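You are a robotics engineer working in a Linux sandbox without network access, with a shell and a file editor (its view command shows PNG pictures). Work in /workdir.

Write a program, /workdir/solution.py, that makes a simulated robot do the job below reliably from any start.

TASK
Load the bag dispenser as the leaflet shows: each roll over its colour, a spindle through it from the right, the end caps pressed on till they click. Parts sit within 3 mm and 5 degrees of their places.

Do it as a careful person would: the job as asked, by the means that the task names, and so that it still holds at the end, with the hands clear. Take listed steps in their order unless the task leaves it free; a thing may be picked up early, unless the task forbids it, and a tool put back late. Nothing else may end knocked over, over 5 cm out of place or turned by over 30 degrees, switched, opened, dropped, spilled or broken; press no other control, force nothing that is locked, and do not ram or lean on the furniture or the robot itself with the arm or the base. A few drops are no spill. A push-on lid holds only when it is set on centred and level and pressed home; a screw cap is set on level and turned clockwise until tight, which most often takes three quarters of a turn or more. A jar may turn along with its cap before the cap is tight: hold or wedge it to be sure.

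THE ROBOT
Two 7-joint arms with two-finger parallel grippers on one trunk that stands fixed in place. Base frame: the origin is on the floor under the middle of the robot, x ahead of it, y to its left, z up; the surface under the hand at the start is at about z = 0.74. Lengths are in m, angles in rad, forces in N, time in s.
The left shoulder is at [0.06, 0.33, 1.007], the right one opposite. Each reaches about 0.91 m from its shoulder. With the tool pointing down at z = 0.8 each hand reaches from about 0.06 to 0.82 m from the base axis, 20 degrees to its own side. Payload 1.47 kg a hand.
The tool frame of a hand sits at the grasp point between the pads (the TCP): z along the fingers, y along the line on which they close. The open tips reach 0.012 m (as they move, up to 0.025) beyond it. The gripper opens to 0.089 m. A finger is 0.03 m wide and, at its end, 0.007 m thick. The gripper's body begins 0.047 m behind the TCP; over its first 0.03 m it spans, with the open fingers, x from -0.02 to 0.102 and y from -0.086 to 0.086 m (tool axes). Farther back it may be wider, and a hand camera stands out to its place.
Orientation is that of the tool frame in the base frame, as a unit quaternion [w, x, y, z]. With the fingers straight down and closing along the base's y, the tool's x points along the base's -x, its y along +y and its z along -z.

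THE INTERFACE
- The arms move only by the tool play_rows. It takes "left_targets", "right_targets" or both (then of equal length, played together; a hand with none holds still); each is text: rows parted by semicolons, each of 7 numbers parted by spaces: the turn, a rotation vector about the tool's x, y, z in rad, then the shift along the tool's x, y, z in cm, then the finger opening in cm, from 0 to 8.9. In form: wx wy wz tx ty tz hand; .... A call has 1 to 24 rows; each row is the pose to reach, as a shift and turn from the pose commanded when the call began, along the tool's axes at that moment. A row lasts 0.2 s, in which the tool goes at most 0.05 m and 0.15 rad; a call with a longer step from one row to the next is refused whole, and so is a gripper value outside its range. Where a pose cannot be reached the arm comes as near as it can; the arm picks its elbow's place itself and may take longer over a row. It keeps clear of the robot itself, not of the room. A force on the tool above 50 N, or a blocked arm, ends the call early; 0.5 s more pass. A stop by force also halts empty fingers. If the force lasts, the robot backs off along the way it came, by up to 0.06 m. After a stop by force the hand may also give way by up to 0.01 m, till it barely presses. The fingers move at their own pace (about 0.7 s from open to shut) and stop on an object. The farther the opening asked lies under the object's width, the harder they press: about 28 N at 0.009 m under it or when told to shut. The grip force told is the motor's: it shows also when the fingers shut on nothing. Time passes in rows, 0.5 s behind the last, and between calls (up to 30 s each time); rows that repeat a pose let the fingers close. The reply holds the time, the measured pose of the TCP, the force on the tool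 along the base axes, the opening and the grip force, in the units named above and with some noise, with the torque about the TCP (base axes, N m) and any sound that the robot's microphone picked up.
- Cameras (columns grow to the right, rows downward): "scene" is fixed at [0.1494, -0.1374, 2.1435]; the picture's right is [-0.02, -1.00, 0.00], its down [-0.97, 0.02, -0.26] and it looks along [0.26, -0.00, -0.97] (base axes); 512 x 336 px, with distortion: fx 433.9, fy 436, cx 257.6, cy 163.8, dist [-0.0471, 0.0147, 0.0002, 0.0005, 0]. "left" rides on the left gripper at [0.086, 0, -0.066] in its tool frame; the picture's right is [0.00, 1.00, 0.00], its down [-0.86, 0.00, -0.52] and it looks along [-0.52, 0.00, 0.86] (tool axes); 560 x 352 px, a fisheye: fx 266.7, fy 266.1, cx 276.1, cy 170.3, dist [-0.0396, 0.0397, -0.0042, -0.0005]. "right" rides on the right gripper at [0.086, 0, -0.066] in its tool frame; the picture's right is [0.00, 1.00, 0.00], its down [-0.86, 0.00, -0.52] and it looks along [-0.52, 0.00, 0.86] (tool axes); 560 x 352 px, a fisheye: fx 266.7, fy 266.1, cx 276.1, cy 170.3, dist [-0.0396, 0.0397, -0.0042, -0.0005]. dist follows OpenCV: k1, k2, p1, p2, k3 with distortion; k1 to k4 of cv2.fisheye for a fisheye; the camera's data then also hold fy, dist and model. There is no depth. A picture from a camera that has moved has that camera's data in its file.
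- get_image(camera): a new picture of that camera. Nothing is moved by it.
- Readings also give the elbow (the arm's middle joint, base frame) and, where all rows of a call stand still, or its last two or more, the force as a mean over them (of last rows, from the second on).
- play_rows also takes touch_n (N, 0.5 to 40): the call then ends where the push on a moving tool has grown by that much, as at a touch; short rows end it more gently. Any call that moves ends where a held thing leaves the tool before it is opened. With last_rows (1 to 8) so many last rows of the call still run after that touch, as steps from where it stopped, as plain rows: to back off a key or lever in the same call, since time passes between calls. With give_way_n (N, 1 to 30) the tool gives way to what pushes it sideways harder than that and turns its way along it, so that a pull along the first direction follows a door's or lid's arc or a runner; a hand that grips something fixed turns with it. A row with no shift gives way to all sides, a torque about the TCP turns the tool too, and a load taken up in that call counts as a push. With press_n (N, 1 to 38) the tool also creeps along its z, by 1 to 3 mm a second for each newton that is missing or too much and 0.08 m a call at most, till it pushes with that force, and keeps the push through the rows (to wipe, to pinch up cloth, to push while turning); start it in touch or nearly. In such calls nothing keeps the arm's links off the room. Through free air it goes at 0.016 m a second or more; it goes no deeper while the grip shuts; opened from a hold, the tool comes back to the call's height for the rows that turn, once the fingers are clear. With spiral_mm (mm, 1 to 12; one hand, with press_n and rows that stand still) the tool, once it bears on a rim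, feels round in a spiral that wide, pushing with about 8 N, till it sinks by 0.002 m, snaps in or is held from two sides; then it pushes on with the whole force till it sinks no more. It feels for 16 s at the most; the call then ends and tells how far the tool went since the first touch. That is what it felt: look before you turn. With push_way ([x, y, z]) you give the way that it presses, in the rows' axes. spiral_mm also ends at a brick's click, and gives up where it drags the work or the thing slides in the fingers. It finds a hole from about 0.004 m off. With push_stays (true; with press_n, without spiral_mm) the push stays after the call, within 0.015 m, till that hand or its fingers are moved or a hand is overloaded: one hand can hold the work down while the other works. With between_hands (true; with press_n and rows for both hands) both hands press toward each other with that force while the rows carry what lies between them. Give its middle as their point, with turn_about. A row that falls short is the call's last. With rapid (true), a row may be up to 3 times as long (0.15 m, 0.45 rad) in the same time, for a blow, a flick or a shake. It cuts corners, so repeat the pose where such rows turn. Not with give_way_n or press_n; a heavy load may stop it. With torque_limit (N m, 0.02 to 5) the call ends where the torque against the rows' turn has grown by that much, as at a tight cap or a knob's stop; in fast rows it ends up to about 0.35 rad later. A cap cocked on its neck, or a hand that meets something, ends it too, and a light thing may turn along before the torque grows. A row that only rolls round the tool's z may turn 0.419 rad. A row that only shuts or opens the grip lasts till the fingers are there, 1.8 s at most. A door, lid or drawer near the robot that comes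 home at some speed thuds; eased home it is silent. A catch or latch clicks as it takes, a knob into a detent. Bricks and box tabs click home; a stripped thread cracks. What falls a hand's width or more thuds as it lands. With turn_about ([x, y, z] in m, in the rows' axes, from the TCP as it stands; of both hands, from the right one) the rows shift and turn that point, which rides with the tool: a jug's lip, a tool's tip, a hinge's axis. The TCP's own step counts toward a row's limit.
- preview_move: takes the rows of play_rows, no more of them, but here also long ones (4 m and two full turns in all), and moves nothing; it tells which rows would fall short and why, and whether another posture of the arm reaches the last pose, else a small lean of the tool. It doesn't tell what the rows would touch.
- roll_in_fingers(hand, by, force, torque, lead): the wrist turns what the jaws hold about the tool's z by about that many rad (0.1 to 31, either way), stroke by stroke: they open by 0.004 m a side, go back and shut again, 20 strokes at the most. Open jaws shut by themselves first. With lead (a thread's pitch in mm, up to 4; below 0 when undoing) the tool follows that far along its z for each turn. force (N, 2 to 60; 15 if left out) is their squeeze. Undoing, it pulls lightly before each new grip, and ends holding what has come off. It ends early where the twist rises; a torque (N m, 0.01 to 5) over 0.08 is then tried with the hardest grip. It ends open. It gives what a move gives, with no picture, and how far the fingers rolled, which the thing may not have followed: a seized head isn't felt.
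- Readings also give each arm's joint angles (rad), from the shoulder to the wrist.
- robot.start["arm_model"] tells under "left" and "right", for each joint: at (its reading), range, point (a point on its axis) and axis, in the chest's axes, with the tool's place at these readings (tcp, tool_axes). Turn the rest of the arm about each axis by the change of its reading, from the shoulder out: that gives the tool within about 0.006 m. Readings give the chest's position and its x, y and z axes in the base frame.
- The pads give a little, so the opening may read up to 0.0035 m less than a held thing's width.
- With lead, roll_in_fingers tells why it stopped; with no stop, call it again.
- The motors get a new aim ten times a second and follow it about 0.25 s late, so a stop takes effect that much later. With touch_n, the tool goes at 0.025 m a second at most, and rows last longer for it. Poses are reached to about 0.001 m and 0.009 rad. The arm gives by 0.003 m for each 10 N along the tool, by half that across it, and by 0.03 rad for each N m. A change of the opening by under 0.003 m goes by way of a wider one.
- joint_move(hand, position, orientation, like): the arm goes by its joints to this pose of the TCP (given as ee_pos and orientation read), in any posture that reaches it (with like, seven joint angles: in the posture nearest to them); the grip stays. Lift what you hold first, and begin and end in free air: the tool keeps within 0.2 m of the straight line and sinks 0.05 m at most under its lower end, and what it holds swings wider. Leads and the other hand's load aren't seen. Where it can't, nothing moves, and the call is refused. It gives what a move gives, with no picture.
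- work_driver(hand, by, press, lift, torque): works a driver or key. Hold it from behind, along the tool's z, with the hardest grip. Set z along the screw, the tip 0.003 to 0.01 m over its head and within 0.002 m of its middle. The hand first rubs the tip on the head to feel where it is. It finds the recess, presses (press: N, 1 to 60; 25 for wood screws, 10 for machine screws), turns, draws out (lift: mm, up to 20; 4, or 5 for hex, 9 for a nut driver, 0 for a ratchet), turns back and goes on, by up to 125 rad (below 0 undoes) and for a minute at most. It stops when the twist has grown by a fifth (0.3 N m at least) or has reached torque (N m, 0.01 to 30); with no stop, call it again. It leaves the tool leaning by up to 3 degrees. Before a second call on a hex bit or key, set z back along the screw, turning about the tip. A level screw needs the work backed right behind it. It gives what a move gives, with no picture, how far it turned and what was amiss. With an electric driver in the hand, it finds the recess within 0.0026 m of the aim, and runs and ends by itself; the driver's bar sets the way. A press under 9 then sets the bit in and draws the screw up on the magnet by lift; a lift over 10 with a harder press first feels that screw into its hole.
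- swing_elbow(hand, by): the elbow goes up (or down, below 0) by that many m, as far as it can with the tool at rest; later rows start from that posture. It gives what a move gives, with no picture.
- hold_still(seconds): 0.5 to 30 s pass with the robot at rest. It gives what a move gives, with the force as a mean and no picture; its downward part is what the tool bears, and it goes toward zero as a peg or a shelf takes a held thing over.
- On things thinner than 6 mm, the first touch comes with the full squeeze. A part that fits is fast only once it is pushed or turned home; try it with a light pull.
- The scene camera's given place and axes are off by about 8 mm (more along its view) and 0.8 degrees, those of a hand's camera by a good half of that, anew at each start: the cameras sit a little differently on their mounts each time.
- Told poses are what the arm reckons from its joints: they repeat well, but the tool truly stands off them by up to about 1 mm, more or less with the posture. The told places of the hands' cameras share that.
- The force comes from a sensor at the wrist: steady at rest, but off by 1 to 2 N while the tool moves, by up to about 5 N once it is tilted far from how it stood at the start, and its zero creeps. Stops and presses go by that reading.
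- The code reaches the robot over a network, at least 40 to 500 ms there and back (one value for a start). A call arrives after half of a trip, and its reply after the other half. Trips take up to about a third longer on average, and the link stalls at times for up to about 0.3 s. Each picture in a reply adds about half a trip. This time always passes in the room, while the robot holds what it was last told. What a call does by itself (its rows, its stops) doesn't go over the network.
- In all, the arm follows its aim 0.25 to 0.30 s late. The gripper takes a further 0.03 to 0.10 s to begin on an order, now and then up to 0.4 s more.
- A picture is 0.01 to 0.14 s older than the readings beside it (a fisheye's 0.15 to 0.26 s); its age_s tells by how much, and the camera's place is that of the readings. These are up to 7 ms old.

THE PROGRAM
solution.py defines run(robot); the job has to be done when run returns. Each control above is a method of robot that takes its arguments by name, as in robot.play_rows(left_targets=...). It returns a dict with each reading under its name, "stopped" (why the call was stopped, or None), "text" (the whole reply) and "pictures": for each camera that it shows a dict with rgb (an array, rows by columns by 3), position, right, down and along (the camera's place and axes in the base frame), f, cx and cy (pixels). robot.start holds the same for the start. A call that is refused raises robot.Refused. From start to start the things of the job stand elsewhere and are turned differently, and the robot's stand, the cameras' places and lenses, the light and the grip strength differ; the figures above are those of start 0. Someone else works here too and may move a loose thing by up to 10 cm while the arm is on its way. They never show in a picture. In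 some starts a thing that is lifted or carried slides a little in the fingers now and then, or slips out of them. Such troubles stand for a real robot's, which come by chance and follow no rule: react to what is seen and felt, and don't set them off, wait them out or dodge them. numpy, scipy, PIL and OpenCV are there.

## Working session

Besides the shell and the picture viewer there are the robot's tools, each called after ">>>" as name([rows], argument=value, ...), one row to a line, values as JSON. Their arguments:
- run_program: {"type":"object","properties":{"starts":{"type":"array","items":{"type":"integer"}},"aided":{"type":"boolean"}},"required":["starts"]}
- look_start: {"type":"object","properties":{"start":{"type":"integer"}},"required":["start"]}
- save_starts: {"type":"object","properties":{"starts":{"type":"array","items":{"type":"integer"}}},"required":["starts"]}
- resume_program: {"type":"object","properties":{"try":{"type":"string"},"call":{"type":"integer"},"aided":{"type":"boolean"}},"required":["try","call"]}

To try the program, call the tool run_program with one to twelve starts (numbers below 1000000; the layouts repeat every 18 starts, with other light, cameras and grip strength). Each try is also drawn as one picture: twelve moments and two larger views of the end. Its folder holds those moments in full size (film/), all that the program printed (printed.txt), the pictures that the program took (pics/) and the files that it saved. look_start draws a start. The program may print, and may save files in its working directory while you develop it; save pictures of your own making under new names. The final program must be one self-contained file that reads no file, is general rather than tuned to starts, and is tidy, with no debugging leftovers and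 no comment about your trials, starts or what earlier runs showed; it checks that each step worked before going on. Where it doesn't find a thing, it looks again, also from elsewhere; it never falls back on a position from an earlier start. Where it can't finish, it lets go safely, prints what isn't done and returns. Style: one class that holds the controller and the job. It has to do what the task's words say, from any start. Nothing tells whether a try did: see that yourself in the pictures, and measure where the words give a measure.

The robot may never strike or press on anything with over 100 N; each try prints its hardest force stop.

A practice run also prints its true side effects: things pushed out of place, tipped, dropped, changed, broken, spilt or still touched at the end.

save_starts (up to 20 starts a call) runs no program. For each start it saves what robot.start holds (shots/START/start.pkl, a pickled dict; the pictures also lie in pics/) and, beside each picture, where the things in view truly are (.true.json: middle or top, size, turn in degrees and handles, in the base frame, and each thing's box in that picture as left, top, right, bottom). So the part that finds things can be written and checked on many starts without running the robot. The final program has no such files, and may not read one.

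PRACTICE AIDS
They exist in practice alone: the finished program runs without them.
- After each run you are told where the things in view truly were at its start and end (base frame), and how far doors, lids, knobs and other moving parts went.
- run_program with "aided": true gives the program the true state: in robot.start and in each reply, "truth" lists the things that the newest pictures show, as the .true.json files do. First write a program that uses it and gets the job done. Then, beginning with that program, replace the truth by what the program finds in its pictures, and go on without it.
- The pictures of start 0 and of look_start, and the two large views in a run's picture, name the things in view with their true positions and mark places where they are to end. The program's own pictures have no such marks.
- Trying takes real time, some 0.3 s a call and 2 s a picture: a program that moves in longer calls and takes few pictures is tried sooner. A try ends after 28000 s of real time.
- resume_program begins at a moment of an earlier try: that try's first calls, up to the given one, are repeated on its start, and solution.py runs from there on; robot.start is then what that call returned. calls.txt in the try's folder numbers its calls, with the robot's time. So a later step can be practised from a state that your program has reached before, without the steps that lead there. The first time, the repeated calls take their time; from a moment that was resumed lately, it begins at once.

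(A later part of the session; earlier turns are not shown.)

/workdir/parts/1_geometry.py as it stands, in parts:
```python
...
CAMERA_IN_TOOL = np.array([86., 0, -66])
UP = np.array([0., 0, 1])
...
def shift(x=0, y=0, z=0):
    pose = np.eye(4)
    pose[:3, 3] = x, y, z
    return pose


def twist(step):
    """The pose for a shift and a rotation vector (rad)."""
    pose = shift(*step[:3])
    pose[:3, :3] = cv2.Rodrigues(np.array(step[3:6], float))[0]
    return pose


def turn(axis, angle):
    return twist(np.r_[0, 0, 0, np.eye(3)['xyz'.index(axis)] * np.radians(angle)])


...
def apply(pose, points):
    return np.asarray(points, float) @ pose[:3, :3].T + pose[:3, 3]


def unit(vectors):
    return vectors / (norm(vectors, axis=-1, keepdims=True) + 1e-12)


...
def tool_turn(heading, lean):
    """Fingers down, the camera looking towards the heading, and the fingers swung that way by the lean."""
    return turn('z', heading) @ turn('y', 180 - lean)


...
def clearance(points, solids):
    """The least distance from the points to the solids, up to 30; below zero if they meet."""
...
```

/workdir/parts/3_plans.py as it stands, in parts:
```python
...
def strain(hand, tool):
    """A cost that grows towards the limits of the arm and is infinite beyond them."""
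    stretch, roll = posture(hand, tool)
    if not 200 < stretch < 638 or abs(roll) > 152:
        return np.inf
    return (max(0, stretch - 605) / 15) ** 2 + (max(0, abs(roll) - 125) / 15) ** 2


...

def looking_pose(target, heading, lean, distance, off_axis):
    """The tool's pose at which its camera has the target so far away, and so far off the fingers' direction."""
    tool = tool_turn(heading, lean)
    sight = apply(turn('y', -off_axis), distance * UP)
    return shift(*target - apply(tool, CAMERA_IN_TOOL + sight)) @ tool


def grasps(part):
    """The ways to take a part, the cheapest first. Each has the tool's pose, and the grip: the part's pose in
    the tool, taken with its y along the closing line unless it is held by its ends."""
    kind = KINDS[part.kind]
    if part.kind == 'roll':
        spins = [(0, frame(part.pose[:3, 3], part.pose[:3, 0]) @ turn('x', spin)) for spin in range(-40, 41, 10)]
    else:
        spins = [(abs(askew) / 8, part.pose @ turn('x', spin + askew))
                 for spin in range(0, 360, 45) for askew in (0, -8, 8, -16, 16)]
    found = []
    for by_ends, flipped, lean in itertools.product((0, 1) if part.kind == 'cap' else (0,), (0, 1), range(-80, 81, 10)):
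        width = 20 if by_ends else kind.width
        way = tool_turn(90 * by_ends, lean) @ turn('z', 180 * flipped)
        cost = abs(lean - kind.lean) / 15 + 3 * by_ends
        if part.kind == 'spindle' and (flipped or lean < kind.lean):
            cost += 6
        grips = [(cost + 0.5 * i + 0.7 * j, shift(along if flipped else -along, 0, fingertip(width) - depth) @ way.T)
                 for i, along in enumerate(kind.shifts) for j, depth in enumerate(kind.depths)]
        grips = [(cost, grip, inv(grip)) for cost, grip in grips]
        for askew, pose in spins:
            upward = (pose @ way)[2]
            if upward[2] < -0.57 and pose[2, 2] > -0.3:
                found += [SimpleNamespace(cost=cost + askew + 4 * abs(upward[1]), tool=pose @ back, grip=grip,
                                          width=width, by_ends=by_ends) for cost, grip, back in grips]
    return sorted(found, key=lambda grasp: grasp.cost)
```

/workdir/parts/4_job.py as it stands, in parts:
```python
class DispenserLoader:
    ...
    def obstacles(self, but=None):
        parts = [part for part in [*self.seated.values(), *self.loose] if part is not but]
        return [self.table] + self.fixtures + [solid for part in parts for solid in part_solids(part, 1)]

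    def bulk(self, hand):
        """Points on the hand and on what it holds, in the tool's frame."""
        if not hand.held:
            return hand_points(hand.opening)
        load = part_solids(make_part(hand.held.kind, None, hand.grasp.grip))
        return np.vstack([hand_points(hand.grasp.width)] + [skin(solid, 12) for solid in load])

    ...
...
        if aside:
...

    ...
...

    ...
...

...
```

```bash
            raise RuntimeError(f'there is no clear way for the {hand.name} hand')
        return fallback[1]

    def travel(self, hand, goal, opening=None, aside=True):
        """Goes through free air to the goal, once the other hand is out of the way."""
        if aside:
            self.park(self.hands['left' if hand.name == 'right' else 'right'])
        hand.opening = hand.opening if opening is None else opening
        self.play(hand, self.route(hand, goal))

    def park(self, hand):
        place = np.array([330, 450 * hand.side, TABLE_Z + 260])
        if norm(self.tool(hand)[:3, 3] - place) > 20:
            poses = [shift(*place) @ tool_turn(heading, 0) for heading in range(0, 360, 15)]
            self.travel(hand, min(poses, key=lambda pose: self.effort(hand, pose)), aside=False)

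    def effort(self, hand, pose):
        return strain(hand, pose) + abs(posture(hand, pose)[1] - self.last_joint(hand)) / 120

    # ------------------------------------------------------------ looking

    def look(self, hand):
        picture = self.robot.get_image(camera=hand.name)['pictures'][hand.name]
        return make_view(picture, hand.mount, self.tool(hand), self.width(hand))

    def look_at(self, hand, target, distance, others=(), axis=None):
        """A view of the target, from another side than the other views, and along the axis if one is given.
        The other hand takes it where this one can't."""
        solids = [self.low_things] + self.obstacles()
        options = []
        for user, heading, lean in itertools.product(self.hands.values(), range(0, 360, 15), (-30, -15, 0, 15)):
            pose = looking_pose(target, heading, lean, distance, 25)
            cost = self.effort(user, pose) + abs(lean) / 40 + 6 * (user is not hand)
            if np.isfinite(cost):
                eye = apply(pose, CAMERA_IN_TOOL)
                sight = unit(target - eye)
                cost += 10 * hidden(eye, target + np.vstack([np.eye(3), -np.eye(3)[:2]]) * 12, self.fixtures).mean()
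                cost += sum(max(0, sight @ unit(target - view.pose[:3, 3]) - 0.78) * 25 for view in others)
                cost += 0 if axis is None else max(0, 0.62 - abs(sight @ axis)) * 30
                options.append((cost, user, pose))
        for _, user, pose in sorted(options, key=lambda option: option[0]):
            if clearance(apply(pose, self.bulk(user) if user.held else hand_points(89)), solids) > 12:
                self.travel(user, pose, None if user.held else 89)
                return self.look(user)
        return None

    def find_dispenser(self):
        """Finds the dispenser by the three labels on its floor, first from where the hands stand."""
        at_start = (make_view(self.robot.start['pictures'][name], np.eye(4), self.tool(hand), self.width(hand))
                    for name, hand in self.hands.items())
        elsewhere = (self.look_at(self.hands['left' if y > 0 else 'right'], np.array([x, y, TABLE_Z]), 460)
                     for x in (520, 620) for y in (-100, 100, -300, 300))
        for view in filter(None, itertools.chain(at_start, elsewhere)):
            for pose in likely_poses([view], 'dispenser', 'label', np.array([550, 0]), 450, [LABEL_Z], 0.45)[:2]:
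                dispenser = make_part('dispenser', 'label', shift(z=-LABEL_Z) @ pose)
                fit_edges(dispenser, [view], [], (10, 10, 8, 0, 0, 3), (6, 4, 2, 1))
                middles = apply(dispenser.pose, [(slot, y, LABEL_Z) for slot in SLOTS for y in (-30, 0, 30)])
                colours = {slot: self.label_colour(view, dispenser.pose, slot) for slot in SLOTS}
                if dispenser.quality > 0.9 and visible(view, middles, []).all() and len(set(colours.values())) == 3:
                    dispenser.pose[2, 3] = TABLE_Z
                    self.dispenser, self.colours = dispenser.pose, colours
                    return
        raise RuntimeError('the dispenser was not found')

    @staticmethod
    def label_colour(view, dispenser, slot):
        pixels = project(view, apply(dispenser, [(slot + x, y, LABEL_Z) for x in (-15, 15) for y in range(-30, 31, 5)]))
        red, green, blue = (np.median(sample(view.rgb[..., k], pixels)) for k in range(3))
        return 'black' if max(green, blue) < 1.25 * red else 'green' if green > blue else 'blue'

    def calibrate(self, hand):
        """Views the labels from all round, which gives the camera's true mount and the dispenser's exact place."""
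        views = []
        for x, z, heading, lean, distance, off_axis in (
                (150, 60, 0, 10, 440, 33), (150, 60, 25, 10, 440, 33), (0, 0, 90, -15, 235, 15),
                (0, 0, 150, -25, 250, 35), (0, 0, 210, 0, 230, 12), (0, 0, 260, 0, 205, 8)):
            pose = looking_pose(apply(self.dispenser, (x, 0, z)), hand.side * heading, lean, distance, off_axis)
            if np.isfinite(strain(hand, pose)) and clearance(apply(pose, self.bulk(hand)), self.obstacles()) > 12:
                self.travel(hand, pose)
                views.append(self.look(hand))
        if len(views) < 3:
            raise RuntimeError(f'the {hand.name} hand cannot see the dispenser from enough sides')
        dispenser = make_part('dispenser', 'label', self.dispenser)
        correction = fit_edges(dispenser, views, dispenser_solids(self.dispenser), (10, 10, 0.3, 0, 0, 3),
                               (12, 9, 6, 4, 2, 1, 1, 1), (6, 6, 6, 0.6, 0.6, 0.6))
        if dispenser.quality < 0.8:
            raise RuntimeError(f'the {hand.name} camera does not confirm the dispenser')
        hand.mount = hand.mount @ correction
        hand.dispenser = self.dispenser = dispenser.pose
        return views

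    def survey(self):
        """Finds the dispenser, calibrates both cameras on it, and finds the leaflet that stands behind it."""
        self.find_dispenser()
        behind = box(self.dispenser @ shift(130) @ turn('y', 20), (0, 400), (-400, 400), (-200, 290))
        self.fixtures = dispenser_solids(self.dispenser) + [behind]
        leaflet = None
        for name in ('right', 'left'):
            views = self.calibrate(self.hands[name])
            leaflet = leaflet or find_leaflet(views[:2], self.dispenser)
            self.fixtures = dispenser_solids(self.dispenser) + [leaflet or behind]

    def is_seated_there(self, position):
        return any(norm(part.pose[:3, 3] - position) < 20 for part in self.seated.values())

    def find_parts(self, views, centre):
        """All loose parts around the centre that these views show."""
        parts = []
        for colour in ROLL_COLOURS:
            rolls = [fit_part(make_part('roll', colour, pose), views, self.fixtures, (15, 15, 15, 0, 12, 15),
                              (16, 12, 8, 5, 3, 2, 1, 1))
                     for pose in likely_poses(views, 'roll', colour, centre, 170, (25, 45, 65, 85, 105), 0.3)[:2]]
            parts += sorted((roll for roll in rolls if roll.quality > 0.5), key=lambda roll: -roll.quality)[:1]
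        for pose in likely_poses(views, 'octagon', 'orange', centre, 130, range(13, 100, 8), 0.58):
            if self.is_seated_there(pose[:3, 3]) or any(norm(p.pose[:3, 3] - pose[:3, 3]) < 22 for p in parts):
                continue
            part = fit_octagon(pose[:3, 3], views, self.fixtures)
            if part.quality < 0.7:
                continue
            axis, clearness = find_shaft(part, views, self.fixtures) if abs(part.pose[2, 0]) < 0.6 else (None, 0)
            if clearness > 0.05:
                part.pose = frame(part.pose[:3, 3], axis, part.pose[:3, 2])
                fit_part(part, views, self.fixtures, (3, 3, 3, 10, 0, 0), (2, 1, 1))
            else:
                part.kind = 'cap'
            parts.append(part)
        return [part for part in parts if not self.is_seated_there(part.pose[:3, 3])]

    def inspect(self, kind, colour, spot):
        """Looks closely at what lies at the spot; gives the part of this kind that is nearest to it."""
        hand, views, axis = self.hands[KINDS[kind].hand], [], None
        for _ in range(4):
            view = self.look_at(hand, spot, 270 if kind == 'roll' else 205, views[-2:], axis)
            if view is None:
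                return None
            views.append(view)
            if len(views) < 2:
                continue
            self.loose = self.find_parts(views[-2:], spot)
            wanted = [part for part in self.loose if (part.kind, part.colour) == (kind, colour)]
            if not wanted:
                if len(views) > 2:
                    return None
                continue
            part = min(wanted, key=lambda part: norm(part.pose[:3, 3] - spot))
            if kind != 'cap':
                return part
            side = bore_side(part, views, self.fixtures)
            if side:
                part.pose = part.pose @ turn('z', 90 - 90 * side)
                return fit_part(part, views[-2:], self.fixtures, (3, 3, 3, 5, 5, 5), (2, 1, 1))
            spot, axis = part.pose[:3, 3], part.pose[:3, 0]
        return None

    def sightings(self, kind, colour, slot):
        """Yields loose parts of this kind, searching the table from where one is most likely to be."""
        likely = apply(self.dispenser, (slot, {'roll': 300, 'spindle': -350, 'cap': 150}[kind], 0))
        likely = likely if self.last_place is None else self.last_place * (1, 1, 0) + UP * TABLE_Z
        spots = apply(self.dispenser, [(x, y, 0) for x in (-170, 10, 150) for y in (-520, -280, 0, 250, 500)])
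        spots = [likely] + sorted(spots, key=lambda spot: norm(spot - likely))
        for spot in spots:
            view = self.look_at(self.hands[KINDS[kind].hand], spot, 370)
            if view is None:
                continue
            shape, heights = ('roll', (27, 60)) if kind == 'roll' else ('octagon', (17, 57))
            places = [pose[:3, 3] for pose in likely_poses([view], shape, colour, spot, 320, heights, 0.42)]
            places = [place for place in places if self.may_be(kind, colour, place, view)]
            for place in sorted(places, key=lambda place: norm(place - likely))[:3]:
                part = self.inspect(kind, colour, place)
                if part:
                    yield part

    def may_be(self, kind, colour, place, view):
        """Whether a patch of the right colour is worth a closer look."""
        if not visible(view, place[None], self.fixtures[-1:])[0]:
            return False
        sight = unit(place - view.pose[:3, 3])
        return not any(norm(np.cross(part.pose[:3, 3] - place, sight)) < 14
                       for part in self.seated.values() if part.colour == colour)

    def measure_held(self, hand):
        """Looks how the part lies in the fingers, since it may have slid."""
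        view, tool = self.look(hand), self.tool(hand)
        part = make_part(hand.held.kind, hand.held.colour, tool @ hand.grasp.grip)
        spread = (8, 0.3, 8, 0, 6, 0.3) if part.kind == 'roll' else (1.5, 0.3, 3, 0, 2 * (part.kind == 'cap'), 0)
        fit_part(part, [view], [], spread, (8, 5, 3, 2, 1, 1))
        if part.quality > 0.5:
            hand.grasp.grip = inv(tool) @ part.pose

    def seat_error(self, hand, view, kind, slot):
        """How far along its axis a part is from its seat; infinite if the view doesn't show it seated."""
        home = seat_pose(hand.dispenser, kind, slot)
        part = make_part(kind, self.colours[slot] if kind == 'roll' else 'orange', home)
        solids = self.fixtures + [solid for other in self.seated.values() for solid in part_solids(other)
                                  if other.kind == 'roll' and norm(other.pose[:3, 3] - home[:3, 3]) > 30]
        fits = []
        for spin in (0,) if kind == 'roll' else (0, 15, 30):
            part = make_part(kind, part.colour, home @ turn('x', spin))
            fits.append(fit_part(part, [view], solids, (4, 0.7, 0.25, 8 * (kind != 'roll'), 0.2, 0.3), (5, 3, 2, 1, 1)))
        part = min(fits, key=lambda fit: fit.misfit)
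        error = (inv(home) @ part.pose)[:3, 3]
        return error[0] if part.quality > 0.6 and norm(error[1:]) < 3 else np.inf

    # ------------------------------------------------------------ taking and setting down

    def seats(self, hand, kind, slot):
        """The poses in which a part may go into its seat, each with the way from where it starts."""
        home = shift(z=(HOLE_Z - AXIS_Z) * (kind == 'spindle')) @ seat_pose(hand.dispenser, kind, slot)
        way = {'roll': -55 * UP, 'spindle': (SPINDLE_TIP - 2.5) * home[:3, 0], 'cap': 25 * home[:3, 0]}[kind]
        return [SimpleNamespace(cost=abs(tilt) / 20, pose=home @ turn('z', end) @ turn('x', tilt), way=way)
                for end in ((0, 180) if kind == 'roll' else (0,)) for tilt in (0, -10, 10, -20, 20, -30, 30, -38, 38)]

    def free_places(self, hand, kind):
        """Poses on the bare table in which a part is easy to take."""
        side = -1 if kind == 'spindle' else 1
        wish = apply(self.dispenser, (-130, 380 * side if kind == 'spindle' else 190, 0))
        view = self.look_at(hand, wish, 370)
        length = {'roll': (-85, 85), 'spindle': (-45, SPINDLE_TIP + 10), 'cap': (-45, 30)}[kind]
        footprint = np.array([(x, y, 0) for x in np.arange(*length, 8) for y in range(-52, 53, 8)])
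        places = []
        for x, y in sorted(itertools.product(range(-120, 181, 20), range(-200, 201, 20)), key=norm):
            pose = shift(*wish + (x, y, 0)) @ turn('z', -90 * side)
            points = apply(pose, footprint)
            if view and len(places) < 4 and looks_bare(view, points).all() and clearance(points, self.fixtures) > 10:
                places.append(shift(z=KINDS[kind].width / 2) @ pose)
        turns = {'roll': [(0, turn('z', end) @ turn('x', tilt)) for end in (0, 180) for tilt in (0, -20, 20)],
                 'spindle': [(0, turn('y', 3))],
                 'cap': [(abs(pitch) / 5, shift(z=3 * (pitch != 0)) @ turn('y', pitch))
                         for pitch in (0, -12, 12, -25, 25)]}[kind]
        return [SimpleNamespace(cost=cost + abs(yaw) / 30, pose=place @ turn('z', yaw) @ extra, way=-50 * UP)
                for place in places for cost, extra in turns for yaw in ((0, -35, 35) if kind == 'cap' else (0,))]

    def best_goal(self, hand, kind, grasp, goals, solids):
        """The cheapest of the goals that the hand can reach with this grasp and leave again, and its cost."""
        shut, opened = hand_points(grasp.width), hand_points(grasp.width + KINDS[kind].opening - KINDS[kind].width)
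        best, least = None, np.inf
        for goal in goals:
            tool = goal.pose @ inv(grasp.grip)
            before, after = shift(*-goal.way) @ tool, tool @ shift(z=-45)
            cost = goal.cost + max(strain(hand, tool), strain(hand, before))
            cost += 0 if tool[2, 2] < -0.45 else np.inf
            if cost < least:
                gap = 30
                for pose, points in ((tool, shut), (tool, opened), (before, shut), (after, opened),
                                     (shift(*-goal.way / 2) @ tool, shut), (tool @ shift(z=-20), opened)):
                    gap = min(gap, clearance(apply(pose, points), solids)) if gap > 0 else gap
                cost += tightness(gap)
            if cost < least:
                best, least = goal, cost
        return best, least

    def best_grasp(self, hand, part, goals, by_ends=False):
        """The cheapest grasp that is clear where the part lies and at one of the goals, and its cost."""
        kind, around = KINDS[part.kind], self.obstacles(but=part)
        near = around + self.supports(part)
        best, least, onward = None, np.inf, {}
        for grasp in grasps(part):
            if grasp.cost >= least:
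                break
            cost = grasp.cost + max(strain(hand, grasp.tool), strain(hand, grasp.tool @ shift(z=-60)))
            cost += sum(4 for tool in self.failed_grasps if np.all(np.less(difference(tool, grasp.tool), (8, 15))))
            if cost + onward.get(id(grasp.grip), 0) >= least or (grasp.by_ends and not by_ends):
                continue
            gap = clearance(apply(grasp.tool, hand_points(grasp.width)), around)
            for back in (0, 20, 40, 60):
                points = apply(grasp.tool @ shift(z=-back), hand_points(grasp.width + kind.opening - kind.width))
                gap = min(gap, clearance(points, near)) if gap > 0 else gap
            cost += tightness(gap)
            if cost < least and id(grasp.grip) not in onward:
                onward[id(grasp.grip)] = self.best_goal(hand, part.kind, grasp, goals, around)[1]
            if cost < least and cost + onward[id(grasp.grip)] < least:
                best, least = grasp, cost + onward[id(grasp.grip)]
        return best, least

    @staticmethod
    def supports(part):
        """The part itself and what it may rest on: a board with ribs, or the posts under a shaft."""
        level = frame(part.pose[:3, 3], part.pose[:3, 0])
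        if part.kind == 'roll':
            return part_solids(part) + [box(level, (-60, 60), (-70, 70), (-40, -20))]
        if part.kind == 'spindle':
            return [box(level, (14, SPINDLE_TIP), (-14, 14), (-20, 3))]
        return []

    def take(self, hand, part, grasp):
        """Takes the part, after a last look from just above it."""
        kind = KINDS[part.kind]
        self.last_place = part.pose[:3, 3]
        self.failed_grasps.append(grasp.tool)
        self.travel(hand, grasp.tool @ shift(z=-60), grasp.width + kind.opening - kind.width)
        before, turning = part.pose, 0 if part.kind == 'spindle' else 3
        fit_part(part, [self.look(hand)], self.fixtures, (2, 2, 0.3, 0, 0, turning), (4, 2, 1, 1))
        if part.quality < 0.5 or difference(before, part.pose)[0] > 6:
            self.failed_grasps.pop()
            raise RuntimeError(f'the {part.kind} is no longer where it was')
        goal = part.pose @ inv(before) @ grasp.tool
        self.settle(hand, goal @ shift(z=-35))
        if self.move(hand, goal, step=10, touch=5):
            short = (inv(self.tool(hand)) @ goal)[2, 3]
            self.move(hand, self.tool(hand) @ shift(z=-1 if short < 4 else short - 60))
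            if short >= 4:
                raise RuntimeError(f'the fingers met something on the way down to the {part.kind}')
        self.set_fingers(hand, 0)
        if abs(self.width(hand) - grasp.width) > 4:
            self.release(hand, grasp.width + kind.opening - kind.width)
            raise RuntimeError(f'the fingers did not close on the {part.kind} as they should')
        off = (inv(self.tool(hand)) @ goal)[:3, 3]
        grasp.grip = shift(off[0], 0, off[2]) @ grasp.grip
        hand.held, hand.grasp = part, grasp
        self.failed_grasps.pop()
        self.loose = [other for other in self.loose if other is not part]

    def release(self, hand, opening=None):
        """Opens the fingers and draws them back."""
        if hand.held:
            kind = KINDS[hand.held.kind]
            opening, hand.held = hand.grasp.width + kind.opening - kind.width, None
        self.set_fingers(hand, opening)
        self.move(hand, self.tool(hand) @ shift(z=-60), step=20)

    def approach(self, hand, goals):
        """Brings the held part to where its way to the best goal starts, and returns that goal."""
        goal = self.best_goal(hand, hand.held.kind, hand.grasp, goals, self.obstacles())[0]
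        if goal is None:
            raise RuntimeError(f'the {hand.held.kind} cannot be brought to its place in this grip')
        self.travel(hand, shift(*-goal.way) @ goal.pose @ inv(hand.grasp.grip))
        return goal

    def line_up(self, hand, goal):
        """Puts the held part exactly at the start of its way, as it now lies in the fingers."""
        self.measure_held(hand)
        self.settle(hand, shift(*-goal.way) @ goal.pose @ inv(hand.grasp.grip))

    def advance(self, hand, goal, beyond, touch, step=5):
        """Moves the held part along its way, till a touch or to so far beyond the goal. Tells how much is left."""
        direction = unit(goal.way)
        tool = goal.pose @ inv(hand.grasp.grip)
        self.move(hand, shift(*direction * beyond) @ tool, step, touch)
        return (tool[:3, 3] - self.tool(hand)[:3, 3]) @ direction

    def set_down(self, hand, places=None):
        """Lays what the hand holds on the bare table."""
        goal = self.approach(hand, places or self.free_places(hand, hand.held.kind))
        self.advance(hand, goal, 1, touch=4)
        self.last_place = goal.pose[:3, 3]
        self.release(hand)

    def fetch(self, kind, colour, slot):
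        """Finds a part and takes it in a grip that suits its seat, if need be after laying it somewhere better."""
        own = self.hands[KINDS[kind].hand]
        other = self.hands['left' if own.name == 'right' else 'right']
        for part in self.sightings(kind, colour, slot):
            for hand in (own, other) if kind == 'roll' else (own,):
                grasp, cost = self.best_grasp(hand, part, self.seats(hand, kind, slot))
                if cost < 14:
                    self.take(hand, part, grasp)
                    return hand
            places = self.free_places(own, kind)
            hand, grasp, _ = min(((hand, *self.best_grasp(hand, part, places, by_ends=True)) for hand in (own, other)),
                                 key=lambda option: option[2])
            if grasp:
                self.take(hand, part, grasp)
                self.set_down(hand, places)
                raise RuntimeError(f'the {kind} had to be laid somewhere else first')
        raise RuntimeError(f'no {kind} was found that can be taken')

    # ------------------------------------------------------------ the three steps

    def seat_roll(self, hand, slot):
        goal = self.approach(hand, self.seats(hand, 'roll', slot))
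        for _ in range(3):
            self.line_up(hand, goal)
            if self.advance(hand, goal, 4, touch=4, step=8) < 3.5:
                return self.release(hand)
            self.advance(hand, goal, -norm(goal.way), touch=None, step=20)
        raise RuntimeError('the roll does not go down into its cradle')

    def aim_spindle(self, hand, goal):
        """Corrects the spindle's direction in the grip till its tip shows in front of the hole."""
        hole = frame(goal.pose[:3, 3] + unit(goal.way) * (KNOB_Y - WALL_OUTSIDE), goal.way)
        for _ in range(5):
            low = frame(goal.pose[:3, 3] - goal.way, goal.way - 2 * UP, goal.pose[:3, 2])
            self.settle(hand, low @ inv(hand.grasp.grip))
            spindle = self.tool(hand) @ hand.grasp.grip
            offset = tip_offset(self.look(hand), spindle, hole)
            if offset is None:
                return
            self.bend_grip(hand, hole[:3, 1:3] @ offset)
            if abs(offset).max() < 3:
                return

    def bend_grip(self, hand, offset):
        """Takes the spindle's tip to be off by this much from where it was thought to be."""
        spindle = self.tool(hand) @ hand.grasp.grip
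        turned = frame(spindle[:3, 3], spindle[:3, 0] * SPINDLE_TIP + offset, spindle[:3, 2])
        hand.grasp.grip = inv(self.tool(hand)) @ turned

    def feel_in(self, hand, goal, back, through, offsets):
        """Pushes the tip at a hole from back mm short of home to through mm short of it, trying these offsets."""
        grip = hand.grasp.grip
        across = frame((0, 0, 0), goal.way)[:3, 1:3]
        for offset in offsets:
            hand.grasp.grip = grip
            self.bend_grip(hand, across @ offset)
            self.settle(hand, shift(*-unit(goal.way) * back) @ goal.pose @ inv(hand.grasp.grip))
            if self.advance(hand, goal, -through, touch=5) < max(through, 0) + 2:
                return True
            self.advance(hand, goal, -back, touch=None)
        return False

    def seat_spindle(self, hand, slot):
        goal = self.approach(hand, self.seats(hand, 'spindle', slot))
        length = norm(goal.way)
        for _ in range(2):
            self.line_up(hand, goal)
            self.aim_spindle(hand, goal)
            if not self.feel_in(hand, goal, length, length - 28,
                                ((0, 0), (0, 4), (0, -4), (4, 0), (-4, 0), (0, 8), (0, -8))):
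                continue
            self.advance(hand, goal, -24, touch=8, step=20)
            if self.feel_in(hand, goal, 24, -3, ((0, 0), (0, -3), (0, 3), (3, 0), (-3, 0))):
                return self.release(hand)
            self.advance(hand, goal, -length, touch=None, step=20)
        raise RuntimeError('the spindle does not go through')

    def back_spindle(self, slot):
        """Sets the right hand's shut fingertips against the knob, so that the spindle stays in under the cap."""
        hand = self.hands['right']
        home = seat_pose(hand.dispenser, 'spindle', slot)
        tool = home @ shift(-10) @ tool_turn(0, 12) @ shift(15.5, 0, 1 - fingertip(0))
        self.travel(hand, shift(*-22 * home[:3, 0]) @ tool, 0, aside=False)
        if not self.move(hand, shift(*5 * home[:3, 0]) @ tool, step=5, touch=4):
            raise RuntimeError('the spindle\'s knob was not felt')
        self.move(hand, shift(*0.5 * home[:3, 0]) @ self.tool(hand))

    def seat_cap(self, hand, slot):
        goal = self.approach(hand, self.seats(hand, 'cap', slot))
        backing = self.hands['right']
        self.back_spindle(slot)
        try:
            across = frame((0, 0, 0), goal.way)[:3, 1:3]
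            self.heard = ''
            for offset, force in (((0, 0), 10), ((0, 0), 16), ((0, -2), 12), ((0, 2), 12), ((2, 0), 12), ((-2, 0), 12)):
                aim = SimpleNamespace(pose=shift(*across @ offset) @ goal.pose, way=goal.way)
                self.line_up(hand, aim)
                self.advance(hand, aim, 5, touch=force, step=3)
                if 'snap' in self.heard or self.cap_holds(hand, aim):
                    return self.release(hand)
                self.advance(hand, aim, -norm(aim.way), touch=None, step=10)
            raise RuntimeError('the cap does not click on')
        finally:
            self.move(backing, shift(*unit(goal.way) * 20) @ self.tool(backing))

    def cap_holds(self, hand, goal):
        """Tries the cap with a light pull."""
        return self.advance(hand, goal, -8, touch=6, step=2) < 5

    def centre_roll(self, hand, slot, error):
        """Shifts a roll along its cradle to the middle."""
        home = seat_pose(hand.dispenser, 'roll', slot)
        roll = make_part('roll', self.colours[slot], home @ shift(error))
        self.seated.pop(('roll', slot), None)
        self.loose = []
        grasp = self.best_grasp(hand, roll, self.seats(hand, 'roll', slot))[0]
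        if grasp is None:
            raise RuntimeError('the roll cannot be taken to centre it')
        self.take(hand, roll, grasp)
        away = (inv(home) @ self.tool(hand) @ hand.grasp.grip)[0, 3]
        self.move(hand, shift(*-away * home[:3, 0]) @ self.tool(hand), step=2, touch=12)
        self.release(hand)

    def check(self, kind, slot):
        """Looks whether a part is in its seat, and centres a roll that lies a little to one side."""
        hand = self.hands[KINDS[kind].hand]
        home = seat_pose(hand.dispenser, kind, slot)
        views = []
        for _ in range(4):
            view = self.look_at(hand, home[:3, 3], 210 if kind == 'roll' else 180, views[-1:])
            error = self.seat_error(hand, view, kind, slot) if view else np.inf
            if abs(error) < (1.8 if kind == 'roll' else 2.8):
                self.seated[kind, slot] = make_part(kind, self.colours[slot] if kind == 'roll' else 'orange', home)
                return True
            if np.isfinite(error) and kind == 'roll':
                self.centre_roll(hand, slot, error)
            elif np.isfinite(error) and kind == 'spindle':
                self.back_spindle(slot)
                self.move(hand, shift(*-20 * home[:3, 0]) @ self.tool(hand))
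            elif views or view is None:
                break
            else:
                views.append(view)
        self.seated.pop((kind, slot), None)
        return False

    def load(self, kind, slot):
        """Gets one part into its seat, trying anew after each mishap."""
        colour = self.colours[slot] if kind == 'roll' else 'orange'
        seat = {'roll': self.seat_roll, 'spindle': self.seat_spindle, 'cap': self.seat_cap}[kind]
        self.last_place, self.failed_grasps = None, []
        for _ in range(8):
            try:
                self.put_away()
                seat(self.fetch(kind, colour, slot), slot)
                self.last_place = seat_pose(self.dispenser, kind, slot)[:3, 3]
                if self.check(kind, slot):
                    return True
                print(f'The {kind} is not seen in its seat.')
            except (RuntimeError, self.robot.Refused) as trouble:
                print(f'Trying again: {trouble}.')
        return False

    def put_away(self):
        for hand in self.hands.values():
            if hand.held:
                self.set_down(hand)

    def run(self):
        self.survey()
        for kind, slots in (('roll', SLOTS[::-1]), ('spindle', SLOTS), ('cap', SLOTS)):
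            for slot in slots:
                self.load(kind, slot)
        for hand in self.hands.values():
            self.park(hand)


def run(robot):
    DispenserLoader(robot).run()
E
cd /workdir; cat > dev/wrap.py <<'E'


# ================= development only
import pickle, time, traceback
np.set_printoptions(precision=1, suppress=True, linewidth=200)
class Logger:
    def __init__(s, robot):
        s.r = robot; s.start = robot.start; s.Refused = robot.Refused; s.log = [('start', {}, robot.start)]; s.truth = {}
    def __getattr__(s, name):
        def call(**k):
            try:
                r = getattr(s.r, name)(**k)
            except s.Refused as e:
                s.log.append((name, k, str(e))); raise
            s.log.append((name, k, dict(r)))
            if name == 'get_image': s.truth = r.get('truth') or []
            return r
        return call
def traced(cls, robot, names):
    def wrap(n, f):
        def g(self, *a, **k):
            show = [getattr(x, 'name', getattr(x, 'kind', x if isinstance(x, (str, int)) else '')) for x in a]
            t = time.process_time(); n0 = len(robot.log)
            try:
                r = f(self, *a, **k)
            except Exception as e:
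                print(f'  [{n0}-{len(robot.log)}] {n} {show} !! {e}'); raise
            out = ''
            if isinstance(r, (bool, float, np.floating, np.bool_)): out = r if isinstance(r, (bool, np.bool_)) else round(r, 2)
            elif hasattr(r, 'quality'): out = f'{r.pose[:3,3]} axis {r.pose[:3,0]*100} q {r.quality:.2f}' + against(r, robot.truth)
            elif n == 'best_grasp' and r[0]: out = f'cost {r[1]:.1f} grip {r[0].grip[:3,3]} axis {r[0].grip[:3,0]*100} z {r[0].tool[:3,2]*100} y {r[0].tool[:3,1]*100}'
            elif n == 'calibrate': h = a[0]; out = f'{h.dispenser[:3,3]} {np.degrees(rotation_vector(h.dispenser))[2]:.2f} mount {h.mount[:3,3]} {np.degrees(rotation_vector(h.mount))}'
            elif n in ('measure_held', 'aim_spindle'): h = a[0]; out = f'grip {h.grasp.grip[:3,3]} axis {h.grasp.grip[:3,0]*179}' + against(make_part(h.held.kind, h.held.colour, self.tool(h) @ h.grasp.grip), robot.truth)
            print(f'  [{n0}-{len(robot.log)}] {n} {[s for s in show if s != ""]} {out} ({time.process_time()-t:.1f}s)')
            return r
        return g
    for n in names: setattr(cls, n, wrap(n, getattr(cls, n)))
def against(part, truth):
    name = {'roll': f'{part.colour} bag roll', 'cap': 'end cap', 'spindle': 'spindle'}[part.kind]
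    c = part.pose[:3, 3] + part.pose[:3, 0] * 84.5 * (part.kind == 'spindle')
    T = [t for t in truth if t['name'] == name and 'centre' in t]
    if not T: return ''
    t = min(T, key=lambda t: norm(np.array(t['centre']) * 1000 - c)); a = part.pose[:3, 0]
    yaw = np.degrees(np.arctan2(a[1], a[0])) - t.get('yaw', 0)
    yaw = (yaw % 360 - 180) if part.kind == 'cap' else (yaw % 180 - 90)
    return f' | err {c - np.array(t["centre"]) * 1000} yaw {yaw:.1f} tilt {t.get("tilt")}'
TRACED = ['calibrate', 'inspect', 'best_grasp', 'take', 'measure_held', 'aim_spindle', 'advance', 'seat_error', 'load', 'set_down', 'centre_roll', 'back_spindle']
def job(robot): DispenserLoader(robot).run()
def run(robot):
    robot = Logger(robot)
    traced(DispenserLoader, robot, TRACED)
    try:
        job(robot)
    except Exception:
        traceback.print_exc(file=__import__('sys').stdout)
    finally:
        pickle.dump(robot.log, open('log.pkl', 'wb'))
        print('calls', len(robot.log), 'pictures', sum(l[0] == 'get_image' for l in robot.log), 'cpu', round(time.process_time()))
E
cat > build.sh <<'E'
#!/bin/bash
# build.sh [dev [extra.py]]
cd /workdir
cat parts/1_geometry.py parts/2_vision.py parts/3_plans.py parts/4_job.py > dev/src.py
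cp dev/src.py solution.py
if [ "$1" = dev ]; then cat dev/wrap.py $2 >> solution.py; fi
python -m pyflakes dev/src.py 2>/dev/null; python -c "import ast;ast.parse(open('solution.py').read())"
E
chmod +x build.sh; ./build.sh dev; wc solution.py
cat > dev/fake.py <<'E'
# kinematic stand-in: poses only, start pictures for every look
import sys; sys.path.insert(0,'/workdir')
from solution import *
class Fake:
    class Refused(Exception): pass
    def __init__(s,i):
        s.start=pickle.load(open(f'/workdir/shots/{i}/start.pkl','rb')); s.r=dict(s.start); s.n=0
    def play_rows(s,touch_n=None,**k):
        (key,rows),=k.items(); h=key.split('_')[0]; rows=np.array([[float(v) for v in r.split()] for r in rows.split(';')])
        hand=s.job.hands[h]; T0=s.job.tool(hand); prev=T0; j=s.r[h+'_joint angles'][6]
        for r in rows:
            T=T0@twist(np.r_[r[3:6]*10,r[:3]]); d,a=difference(prev,T); assert d<=50 and np.radians(a)<=.15,(d,a); prev=T
            j+=(np.radians(posture(hand,T)[1])-j+np.pi)%(2*np.pi)-np.pi
        s.n+=len(rows); s.r=dict(s.r); s.r[h+'_ee_pos']=T[:3,3]/1000; s.r[h+'_orientation']=np.roll(Rotation.from_matrix(T[:3,:3]).as_quat(),1)
        s.r[h+'_joint angles']=[0]*6+[j]; s.r[h+'_width']=rows[-1,6]/100; s.r['stopped']=None
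        return s.r
    def get_image(s,camera):
        print('   look',camera,s.job.tool(s.job.hands[camera])[:3,3],np.round(posture(s.job.hands[camera],s.job.tool(s.job.hands[camera]))),round(np.degrees(s.r[camera+'_joint angles'][6])),s.n); return s.start
if __name__=='__main__':
  for i in (0,9,15,13):
    f=Fake(i); J=DispenserLoader(f); f.job=J; t=time.time(); J.find_dispenser(); print(i,J.dispenser[:3,3],J.colours)
    behind = box(J.dispenser @ shift(130) @ turn('y', 20), (0, 400), (-400, 400), (-200, 290)); J.fixtures=dispenser_solids(J.dispenser)+[behind]
    for h in ('right','left'):
        try: J.calibrate(J.hands[h])
        except RuntimeError as e: print(e)
    print(time.time()-t)
E
python dev/fake.py
```

```text
 1287  8383 68563 solution.py
0 [ 557.4 -182.7  740. ] {-78: 'green', 0: 'black', 78: 'blue'}
   look right [ 522.6  -97.6 1071.7] [ 514. -129.] -129 21
   look right [ 557.4 -248.7  889. ] [438. -84.] -84 36
   look right [ 551.6 -186.   890. ] [351. -17.] -17 48
   look right [ 524.3 -163.6  899. ] [440.  50.] 50 62
   look right [ 547.4 -126.1  877. ] [467. 103.] 103 72
   look left [ 558.1 -117.5  889. ] [564. -51.] -51 105
   look left [ 552.4 -180.2  890. ] [545.  19.] 19 117
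the left hand cannot see the dispenser from enough sides
0.6824231147766113
9 [ 559.9 -131.4  740. ] {-78: 'green', 0: 'black', 78: 'blue'}
   look right [ 525.1  -44.5 1071.7] [ 539. -124.] -124 15
   look right [ 559.9 -197.4  889. ] [444. -79.] -79 30
   look right [ 554.1 -134.7  890. ] [367. -10.] -10 42
   look right [ 526.8 -112.3  899. ] [461.  55.] 55 56
   look right [549.9 -74.8 877. ] [490. 108.] 108 66
   look left [ 506.4 -130.9 1071.7] [ 615. -134.] -134 127
   look left [560.4 -65.6 889. ] [536. -55.] -55 145
   look left [ 554.6 -128.2  890. ] [509.  15.] 15 157
   look left [ 527.3 -150.6  899. ] [610.  76.] 76 171
the left camera does not confirm the dispenser
0.7298412322998047
15 [606.9 -79.5 740. ] {-78: 'green', 0: 'black', 78: 'blue'}
   look right [ 572.     5.4 1071.7] [ 597. -122.] -122 21
   look right [ 606.9 -145.5  889. ] [498. -75.] -75 36
   look right [601.1 -82.8 890. ] [429.  -7.] -7 48
   look right [573.8 -60.4 899. ] [523.  58.] 58 62
   look right [596.9 -22.9 877. ] [555. 110.] 110 72
   look left [ 555.1  -80.  1071.7] [ 612. -141.] -141 106
   look left [609.  -12.8 889. ] [552. -61.] -61 124
   look left [603.3 -75.4 890. ] [511.   8.] 8 136
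   look left [575.9 -97.8 899. ] [610.  70.] 70 150
0.7702083587646484
13 [ 613.1 -178.4  740. ] {-78: 'green', 0: 'black', 78: 'blue'}
   look right [ 578.3  -91.1 1071.7] [ 556. -131.] -131 22
   look right [ 613.1 -244.4  889. ] [492. -85.] -85 37
   look right [ 607.4 -181.7  890. ] [405. -18.] -18 49
   look right [ 580.1 -159.3  899. ] [491.  48.] 48 63
   look right [ 603.2 -121.8  877. ] [519. 101.] 101 73
   look left [ 613.8 -111.9  889. ] [605. -54.] -54 107
   look left [ 608.1 -174.6  890. ] [579.  15.] 15 119
the left hand cannot see the dispenser from enough sides
0.6252579689025879
```

```bash
cd /workdir/parts; python - <<'E'
s=open('3_plans.py').read()
a=s.index('def looking_pose'); b=s.index('def grasps')
s=s[:a]+'''def looking_pose(hand, target, heading, lean, distance, off_axis, swing):
    """The tool's pose at which its camera has the target so far away, and so far off the fingers' direction.
    The whole is swung about the target towards the shoulder, to spare the arm."""
    back = unit(np.cross(target - hand.shoulder, UP)) * np.radians(swing)
    tool = twist(np.r_[0, 0, 0, back]) @ tool_turn(heading, lean)
    sight = apply(turn('y', -off_axis), distance * UP)
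    return shift(*target - apply(tool, CAMERA_IN_TOOL + sight)) @ tool


'''+s[b:]
open('3_plans.py','w').write(s)
s=open('4_job.py').read()
s=s.replace('''        for user, heading, lean in itertools.product(self.hands.values(), range(0, 360, 15), (-30, -15, 0, 15)):
            pose = looking_pose(target, heading, lean, distance, 25)
            cost = self.effort(user, pose) + abs(lean) / 40 + 6 * (user is not hand)
''','''        for user, heading, lean, swing in itertools.product(self.hands.values(), range(0, 360, 15), (-15, 0, 15),
                                                            (0, 15, 30)):
            pose = looking_pose(user, target, heading, lean, distance, 25, swing)
            cost = self.effort(user, pose) + (abs(lean) + swing) / 40 + 6 * (user is not hand)
''')
a=s.index('        for x, z, heading, lean, distance, off_axis in ('); b=s.index('        if len(views) < 3:')
s=s[:a]+'''        out = self.dispenser[:3, 3] - hand.shoulder
        for x, z, around, lean, distance, off_axis in (
                (150, 60, 38, 10, 440, 33), (150, 60, 60, 10, 440, 33), (0, 0, 120, -15, 240, 15),
                (0, 0, 180, -25, 255, 35), (0, 0, 240, 0, 235, 12), (0, 0, 295, 0, 215, 10)):
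            heading = np.degrees(np.arctan2(out[1], out[0])) + hand.side * around
            for swing in (0, 8, 16, 24):
                pose = looking_pose(hand, apply(self.dispenser, (x, 0, z)), heading, lean, distance, off_axis, swing)
                if strain(hand, pose) < 3.5 and clearance(apply(pose, self.bulk(hand)), self.obstacles()) > 12:
                    self.travel(hand, pose)
                    views.append(self.look(hand))
                    break
'''+s[b:]
open('4_job.py','w').write(s)
E
cd ..; ./build.sh dev; python dev/fake.py
```

```text
0 [ 557.4 -182.7  740. ] {-78: 'green', 0: 'black', 78: 'blue'}
   look right [ 517.6 -109.1 1071.7] [ 503. -133.] -133 20
   look right [ 559.4  -43.4 1071.7] [ 576. -107.] -107 26
   look right [ 542.  -246.9  894. ] [410. -71.] -71 40
   look right [ 551.8 -184.3  895. ] [349.   0.] 0 52
   look right [ 530.4 -157.1  903.9] [449.  64.] 64 66
   look right [ 564.6 -134.6  885.7] [482. 120.] 120 76
   look left [ 506.2 -156.6 1071.7] [ 628. -141.] -141 109
   look left [ 481.8 -211.5 1051.8] [ 624. -113.] -113 116
   look left [ 576.3 -120.   894. ] [596. -68.] -68 131
   look left [ 554.2 -179.3  895. ] [542.  -0.] 0 143
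   look left [ 506.5 -176.3  899.7] [579.  63.] 63 157
   look left [ 526.7 -214.2  887.2] [618. 119.] 119 168
the left camera does not confirm the dispenser
0.7820413112640381
9 [ 559.9 -131.4  740. ] {-78: 'green', 0: 'black', 78: 'blue'}
   look right [ 514.2  -73.3 1071.7] [ 513. -135.] -135 14
   look right [ 549.9   -4.2 1071.7] [ 586. -109.] -109 20
   look right [ 550.3 -196.7  894. ] [427. -70.] -70 34
   look right [ 554.5 -133.5  895. ] [368.  -0.] 0 46
   look right [ 530.8 -108.4  903.9] [467.  64.] 64 60
   look right [562.7 -82.8 885.7] [500. 120.] 120 70
   look left [ 507.2 -114.2 1071.7] [ 602. -140.] -140 131
   look left [ 485.9 -170.3 1051.9] [ 598. -112.] -112 138
   look left [574.9 -67.1 894. ] [563. -68.] -68 153
   look left [ 556.2 -127.6  895. ] [508.   0.] 0 165
   look left [ 525.  -142.5  903.9] [604.  63.] 63 179
   look left [ 530.6 -164.   887.2] [584. 119.] 119 190
the left camera does not confirm the dispenser
0.7583212852478027
15 [606.9 -79.5 740. ] {-78: 'green', 0: 'black', 78: 'blue'}
   look right [ 558.5  -33.6 1071.7] [ 561. -136.] -136 20
   look right [ 556.1   24.9 1052.8] [ 560. -108.] -108 27
   look right [ 600.7 -145.2  894. ] [487. -69.] -69 42
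   look right [601.6 -81.9 895. ] [430.  -0.] 0 54
   look right [576.6 -58.  903.9] [528.  63.] 63 68
   look right [607.2 -30.8 885.7] [562. 119.] 119 78
   look left [ 555.3  -84.7 1071.7] [ 616. -139.] -139 112
   look left [ 540.4 -142.2 1052.3] [ 614. -111.] -111 119
   look left [616.9 -13.2 894. ] [567. -68.] -68 134
   look left [604.6 -75.3 895. ] [512.   0.] 0 146
   look left [575.1 -93.5 903.9] [608.  63.] 63 160
   look left [ 583.  -114.2  887.2] [588. 119.] 119 171
0.7889060974121094
13 [ 613.1 -178.4  740. ] {-78: 'green', 0: 'black', 78: 'blue'}
   look right [ 574.9  -98.7 1071.7] [ 549. -134.] -134 22
   look right [ 618.1  -34.  1071.7] [ 624. -108.] -108 28
   look right [ 596.4 -242.2  894. ] [461. -70.] -70 42
   look right [ 607.6 -179.9  895. ] [403.   0.] 0 54
   look right [ 586.7 -152.3  903.9] [501.  63.] 63 68
   look right [ 621.3 -130.4  885.7] [535. 119.] 119 78
   look left [ 531.2 -139.6 1044.8] [ 585. -139.] -139 112
   look left [ 512.4 -197.  1027.6] [ 588. -110.] -110 119
   look left [ 628.1 -113.2  894. ] [631. -67.] -67 134
   look left [ 609.6 -173.8  895. ] [578.  -0.] 0 146
   look left [ 561.7 -173.5  899.7] [614.  63.] 63 160
   look left [ 569.  -196.4  885.8] [599. 119.] 119 172
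0.7923750877380371
```

>>> run_program(starts=[19], aided=true)

```text
start 19: the program ran to its end; ended at 280 s after 202 calls; force stops 0; side effects: bd roll black is still touched; picture: runs/007_start19/film.png
truly, at the start (base frame, m): green bag roll middle [0.563, 0.254, 0.769], turned 13.0 degrees; spindle middle [0.432, -0.356, 0.761], turned 12.0 degrees; black bag roll middle [0.411, 0.218, 0.769], turned 13.0 degrees; spindle middle [0.491, -0.343, 0.761], turned 12.0 degrees; blue bag roll middle [0.487, 0.236, 0.769], turned 13.0 degrees; spindle middle [0.548, -0.331, 0.761], turned -168.0 degrees; end cap middle [0.392, 0.008, 0.753], turned 70.0 degrees; end cap middle [0.601, 0.04, 0.753], turned 90.0 degrees; end cap middle [0.539, 0.093, 0.753], turned 111.0 degrees; roll board middle [0.487, 0.236, 0.744], turned -77.0 degrees; spindle rest middle [0.489, -0.336, 0.752], turned -78.0 degrees
truly, at the end (base frame, m): green bag roll middle [0.563, 0.254, 0.769], turned 13.0 degrees; spindle middle [0.432, -0.356, 0.761], turned 12.0 degrees; black bag roll middle [0.33, 0.45, 0.989], turned -39.0 degrees; spindle middle [0.491, -0.343, 0.761], turned 12.0 degrees; blue bag roll middle [0.641, -0.075, 0.797], turned -180.0 degrees; spindle middle [0.548, -0.331, 0.761], turned -168.0 degrees; end cap middle [0.392, 0.008, 0.753], turned 70.0 degrees; end cap middle [0.601, 0.04, 0.753], turned 90.0 degrees; end cap middle [0.539, 0.093, 0.753], turned 111.0 degrees; spindle rest middle [0.489, -0.336, 0.752], turned -78.0 degrees; squeegee strip middle [0.525, -0.515, 0.747], turned -2.0 degrees; hair comb middle [0.525, -0.56, 0.754], turned 2.0 degrees; yellow cloth middle [0.372, 0.686, 0.757], its own corners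 [[0.291, 0.713, 0.741], [0.308, 0.633, 0.741], [0.489, 0.638, 0.741], [0.344, 0.76, 0.769]], 28% lying open; roll board middle [0.487, 0.236, 0.744], turned -77.0 degrees; pink cloth middle [0.542, 0.688, 0.759], its own corners [[0.475, 0.747, 0.741], [0.534, 0.701, 0.741], [0.563, 0.57, 0.741], [0.501, 0.745, 0.753]], 22% lying open; front castor middle [0.652, -0.509, 0.747], turned 3.0 degrees
this grip
Trying again: the roll cannot be brought to its place in this grip.
  [172-174] set_down ['left'] !! the roll cannot be brought to its place in this grip
Trying again: the roll cannot be brought to its place in this grip.
  [174-176] set_down ['left'] !! the roll cannot be brought to its place in this grip
Trying again: the roll cannot be brought to its place in this grip.
  [176-178] set_down ['left'] !! the roll cannot be brought to its place in this grip
Trying again: the roll cannot be brought to its place in this grip.
  [178-180] set_down ['left'] !! the roll cannot be brought to its place in this grip
Trying again: the roll cannot be brought to its place in this grip.
  [180-182] set_down ['left'] !! the roll cannot be brought to its place in this grip
Trying again: the roll cannot be brought to its place in this grip.
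  [182-184] set_down ['left'] !! the roll cannot be brought to its place in this grip
Trying again: the roll cannot be brought to its place in this grip.
  [184-186] set_down ['left'] !! the roll cannot be brought to its place in this grip
Trying again: the roll cannot be brought to its place in this grip.
  [170-186] load ['cap', 0] False (1.6s)
  [186-188] set_down ['left'] !! the roll cannot be brought to its place in this grip
Trying again: the roll cannot be brought to its place in this grip.
  [188-190] set_down ['left'] !! the roll cannot be brought to its place in this grip
Trying again: the roll cannot be brought to its place in this grip.
  [190-192] set_down ['left'] !! the roll cannot be brought to its place in this grip
Trying again: the roll cannot be brought to its place in this grip.
  [192-194] set_down ['left'] !! the roll cannot be brought to its place in this grip
Trying again: the roll cannot be brought to its place in this grip.
  [194-196] set_down ['left'] !! the roll cannot be brought to its place in this grip
Trying again: the roll cannot be brought to its place in this grip.
  [196-198] set_down ['left'] !! the roll cannot be brought to its place in this grip
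Trying again: the roll cannot be brought to its place in this grip.
  [198-200] set_down ['left'] !! the roll cannot be brought to its place in this grip
Trying again: the roll cannot be brought to its place in this grip.
  [200-202] set_down ['left'] !! the roll cannot be brought to its place in this grip
Trying again: the roll cannot be brought to its place in this grip.
  [186-202] load ['cap', 78] False (1.5s)
calls 203 pictures 88 cpu 18
```

```bash
cd /workdir; head -45 runs/007_start19/printed.txt
```

```text
  [1-14] calibrate ['right'] [559.2 -73.5 739.9] -0.06 mount [-3.2  1.2 -2.6] [ 0.1 -0.1 -0.4] (0.3s)
  [14-27] calibrate ['left'] [559.  -76.  739.8] 0.03 mount [ 2.8  3.5 -4.1] [-0.2  0.3 -0.4] (0.3s)
  [29-33] inspect ['roll', 'blue'] [485.4 235.1 767.9] axis [-23.5  97.2  -2.2] q 0.85 | err [-1.6 -0.9 -1.1] yaw 0.6 tilt 90 (1.6s)
  [33-33] best_grasp ['left', 'roll'] cost 0.5 grip [0.  0.  7.4] axis [-100.    0.    0.] z [   0.5   -2.1 -100. ] y [-97.2 -23.5   0. ] (0.1s)
  [33-39] take ['left', 'roll']  (0.1s)
  [40-41] measure_held ['left'] grip [2.1 0.6 6.1] axis [-179.     0.2   -4.2] | err [-0.7 -1.5  0.2] yaw -9.8 tilt 88 (0.0s)
  [43-44] advance ['left', 4] 1.52 (0.0s)
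  [48-48] seat_error ['left', 'roll', 78] 0.36 (0.0s)
  [27-48] load ['roll', 78] True (2.4s)
  [50-54] inspect ['roll', 'black'] [409.8 218.3 767.4] axis [-23.6  97.1  -2.6] q 0.81 | err [-1.2  0.3 -1.6] yaw 1.6 tilt 90 (1.5s)
  [54-54] best_grasp ['left', 'roll'] cost 0.0 grip [0.  0.  7.4] axis [-100.    0.    0.] z [   0.6   -2.5 -100. ] y [-97.2 -23.6   0. ] (0.0s)
  [54-60] take ['left', 'roll']  (0.1s)
  [61-62] measure_held ['left'] grip [ 4.8 -0.1  4.1] axis [-178.7    0.8    9.7] | err [ 0.1 -3.   2.3] yaw 75.3 tilt 89 (0.0s)
  [64-65] advance ['left', 4] 6.73 (0.0s)
  [65-66] advance ['left'] 54.63 (0.0s)
  [66-67] measure_held ['left'] grip [ 9.8 -0.4  0.8] axis [-178.7    2.5   10.8] | err [ 1.  -8.5  5.4] yaw 85.4 tilt 85 (0.0s)
  [69-70] advance ['left', 4] 46.54 (0.0s)
  [70-71] advance ['left'] 55.14 (0.0s)
  [71-72] measure_held ['left'] grip [15.5 -0.7 -1.8] axis [-178.8    3.7    8.3] | err [  0.4 -14.4   7.2] yaw -87.7 tilt 85 (0.0s)
  [74-75] advance ['left', 4] 50.07 (0.0s)
  [75-76] advance ['left'] 55.07 (0.0s)
Trying again: the roll does not go down into its cradle.
  [76-78] set_down ['left'] !! the roll cannot be brought to its place in this grip
Trying again: the roll cannot be brought to its place in this grip.
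  [78-80] set_down ['left'] !! the roll cannot be brought to its place in this grip
Trying again: the roll cannot be brought to its place in this grip.
  [80-82] set_down ['left'] !! the roll cannot be brought to its place in this grip
Trying again: the roll cannot be brought to its place in this grip.
  [82-84] set_down ['left'] !! the roll cannot be brought to its place in this grip
Trying again: the roll cannot be brought to its place in this grip.
  [84-86] set_down ['left'] !! the roll cannot be brought to its place in this grip
Trying again: the roll cannot be brought to its place in this grip.
  [86-88] set_down ['left'] !! the roll cannot be brought to its place in this grip
Trying again: the roll cannot be brought to its place in this grip.
  [88-90] set_down ['left'] !! the roll cannot be brought to its place in this grip
Trying again: the roll cannot be brought to its place in this grip.
  [48-90] load ['roll', 0] False (3.6s)
  [90-92] set_down ['left'] !! the roll cannot be brought to its place in this grip
Trying again: the roll cannot be brought to its place in this grip.
  [92-94] set_down ['left'] !! the roll cannot be brought to its place in this grip
Trying again: the roll cannot be brought to its place in this grip.
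  [94-96] set_down ['left'] !! the roll cannot be brought to its place in this grip
Trying again: the roll cannot be brought to its place in this grip.
  [96-98] set_down ['left'] !! the roll cannot be brought to its place in this grip
Trying again: the roll cannot be brought to its place in this grip.
```

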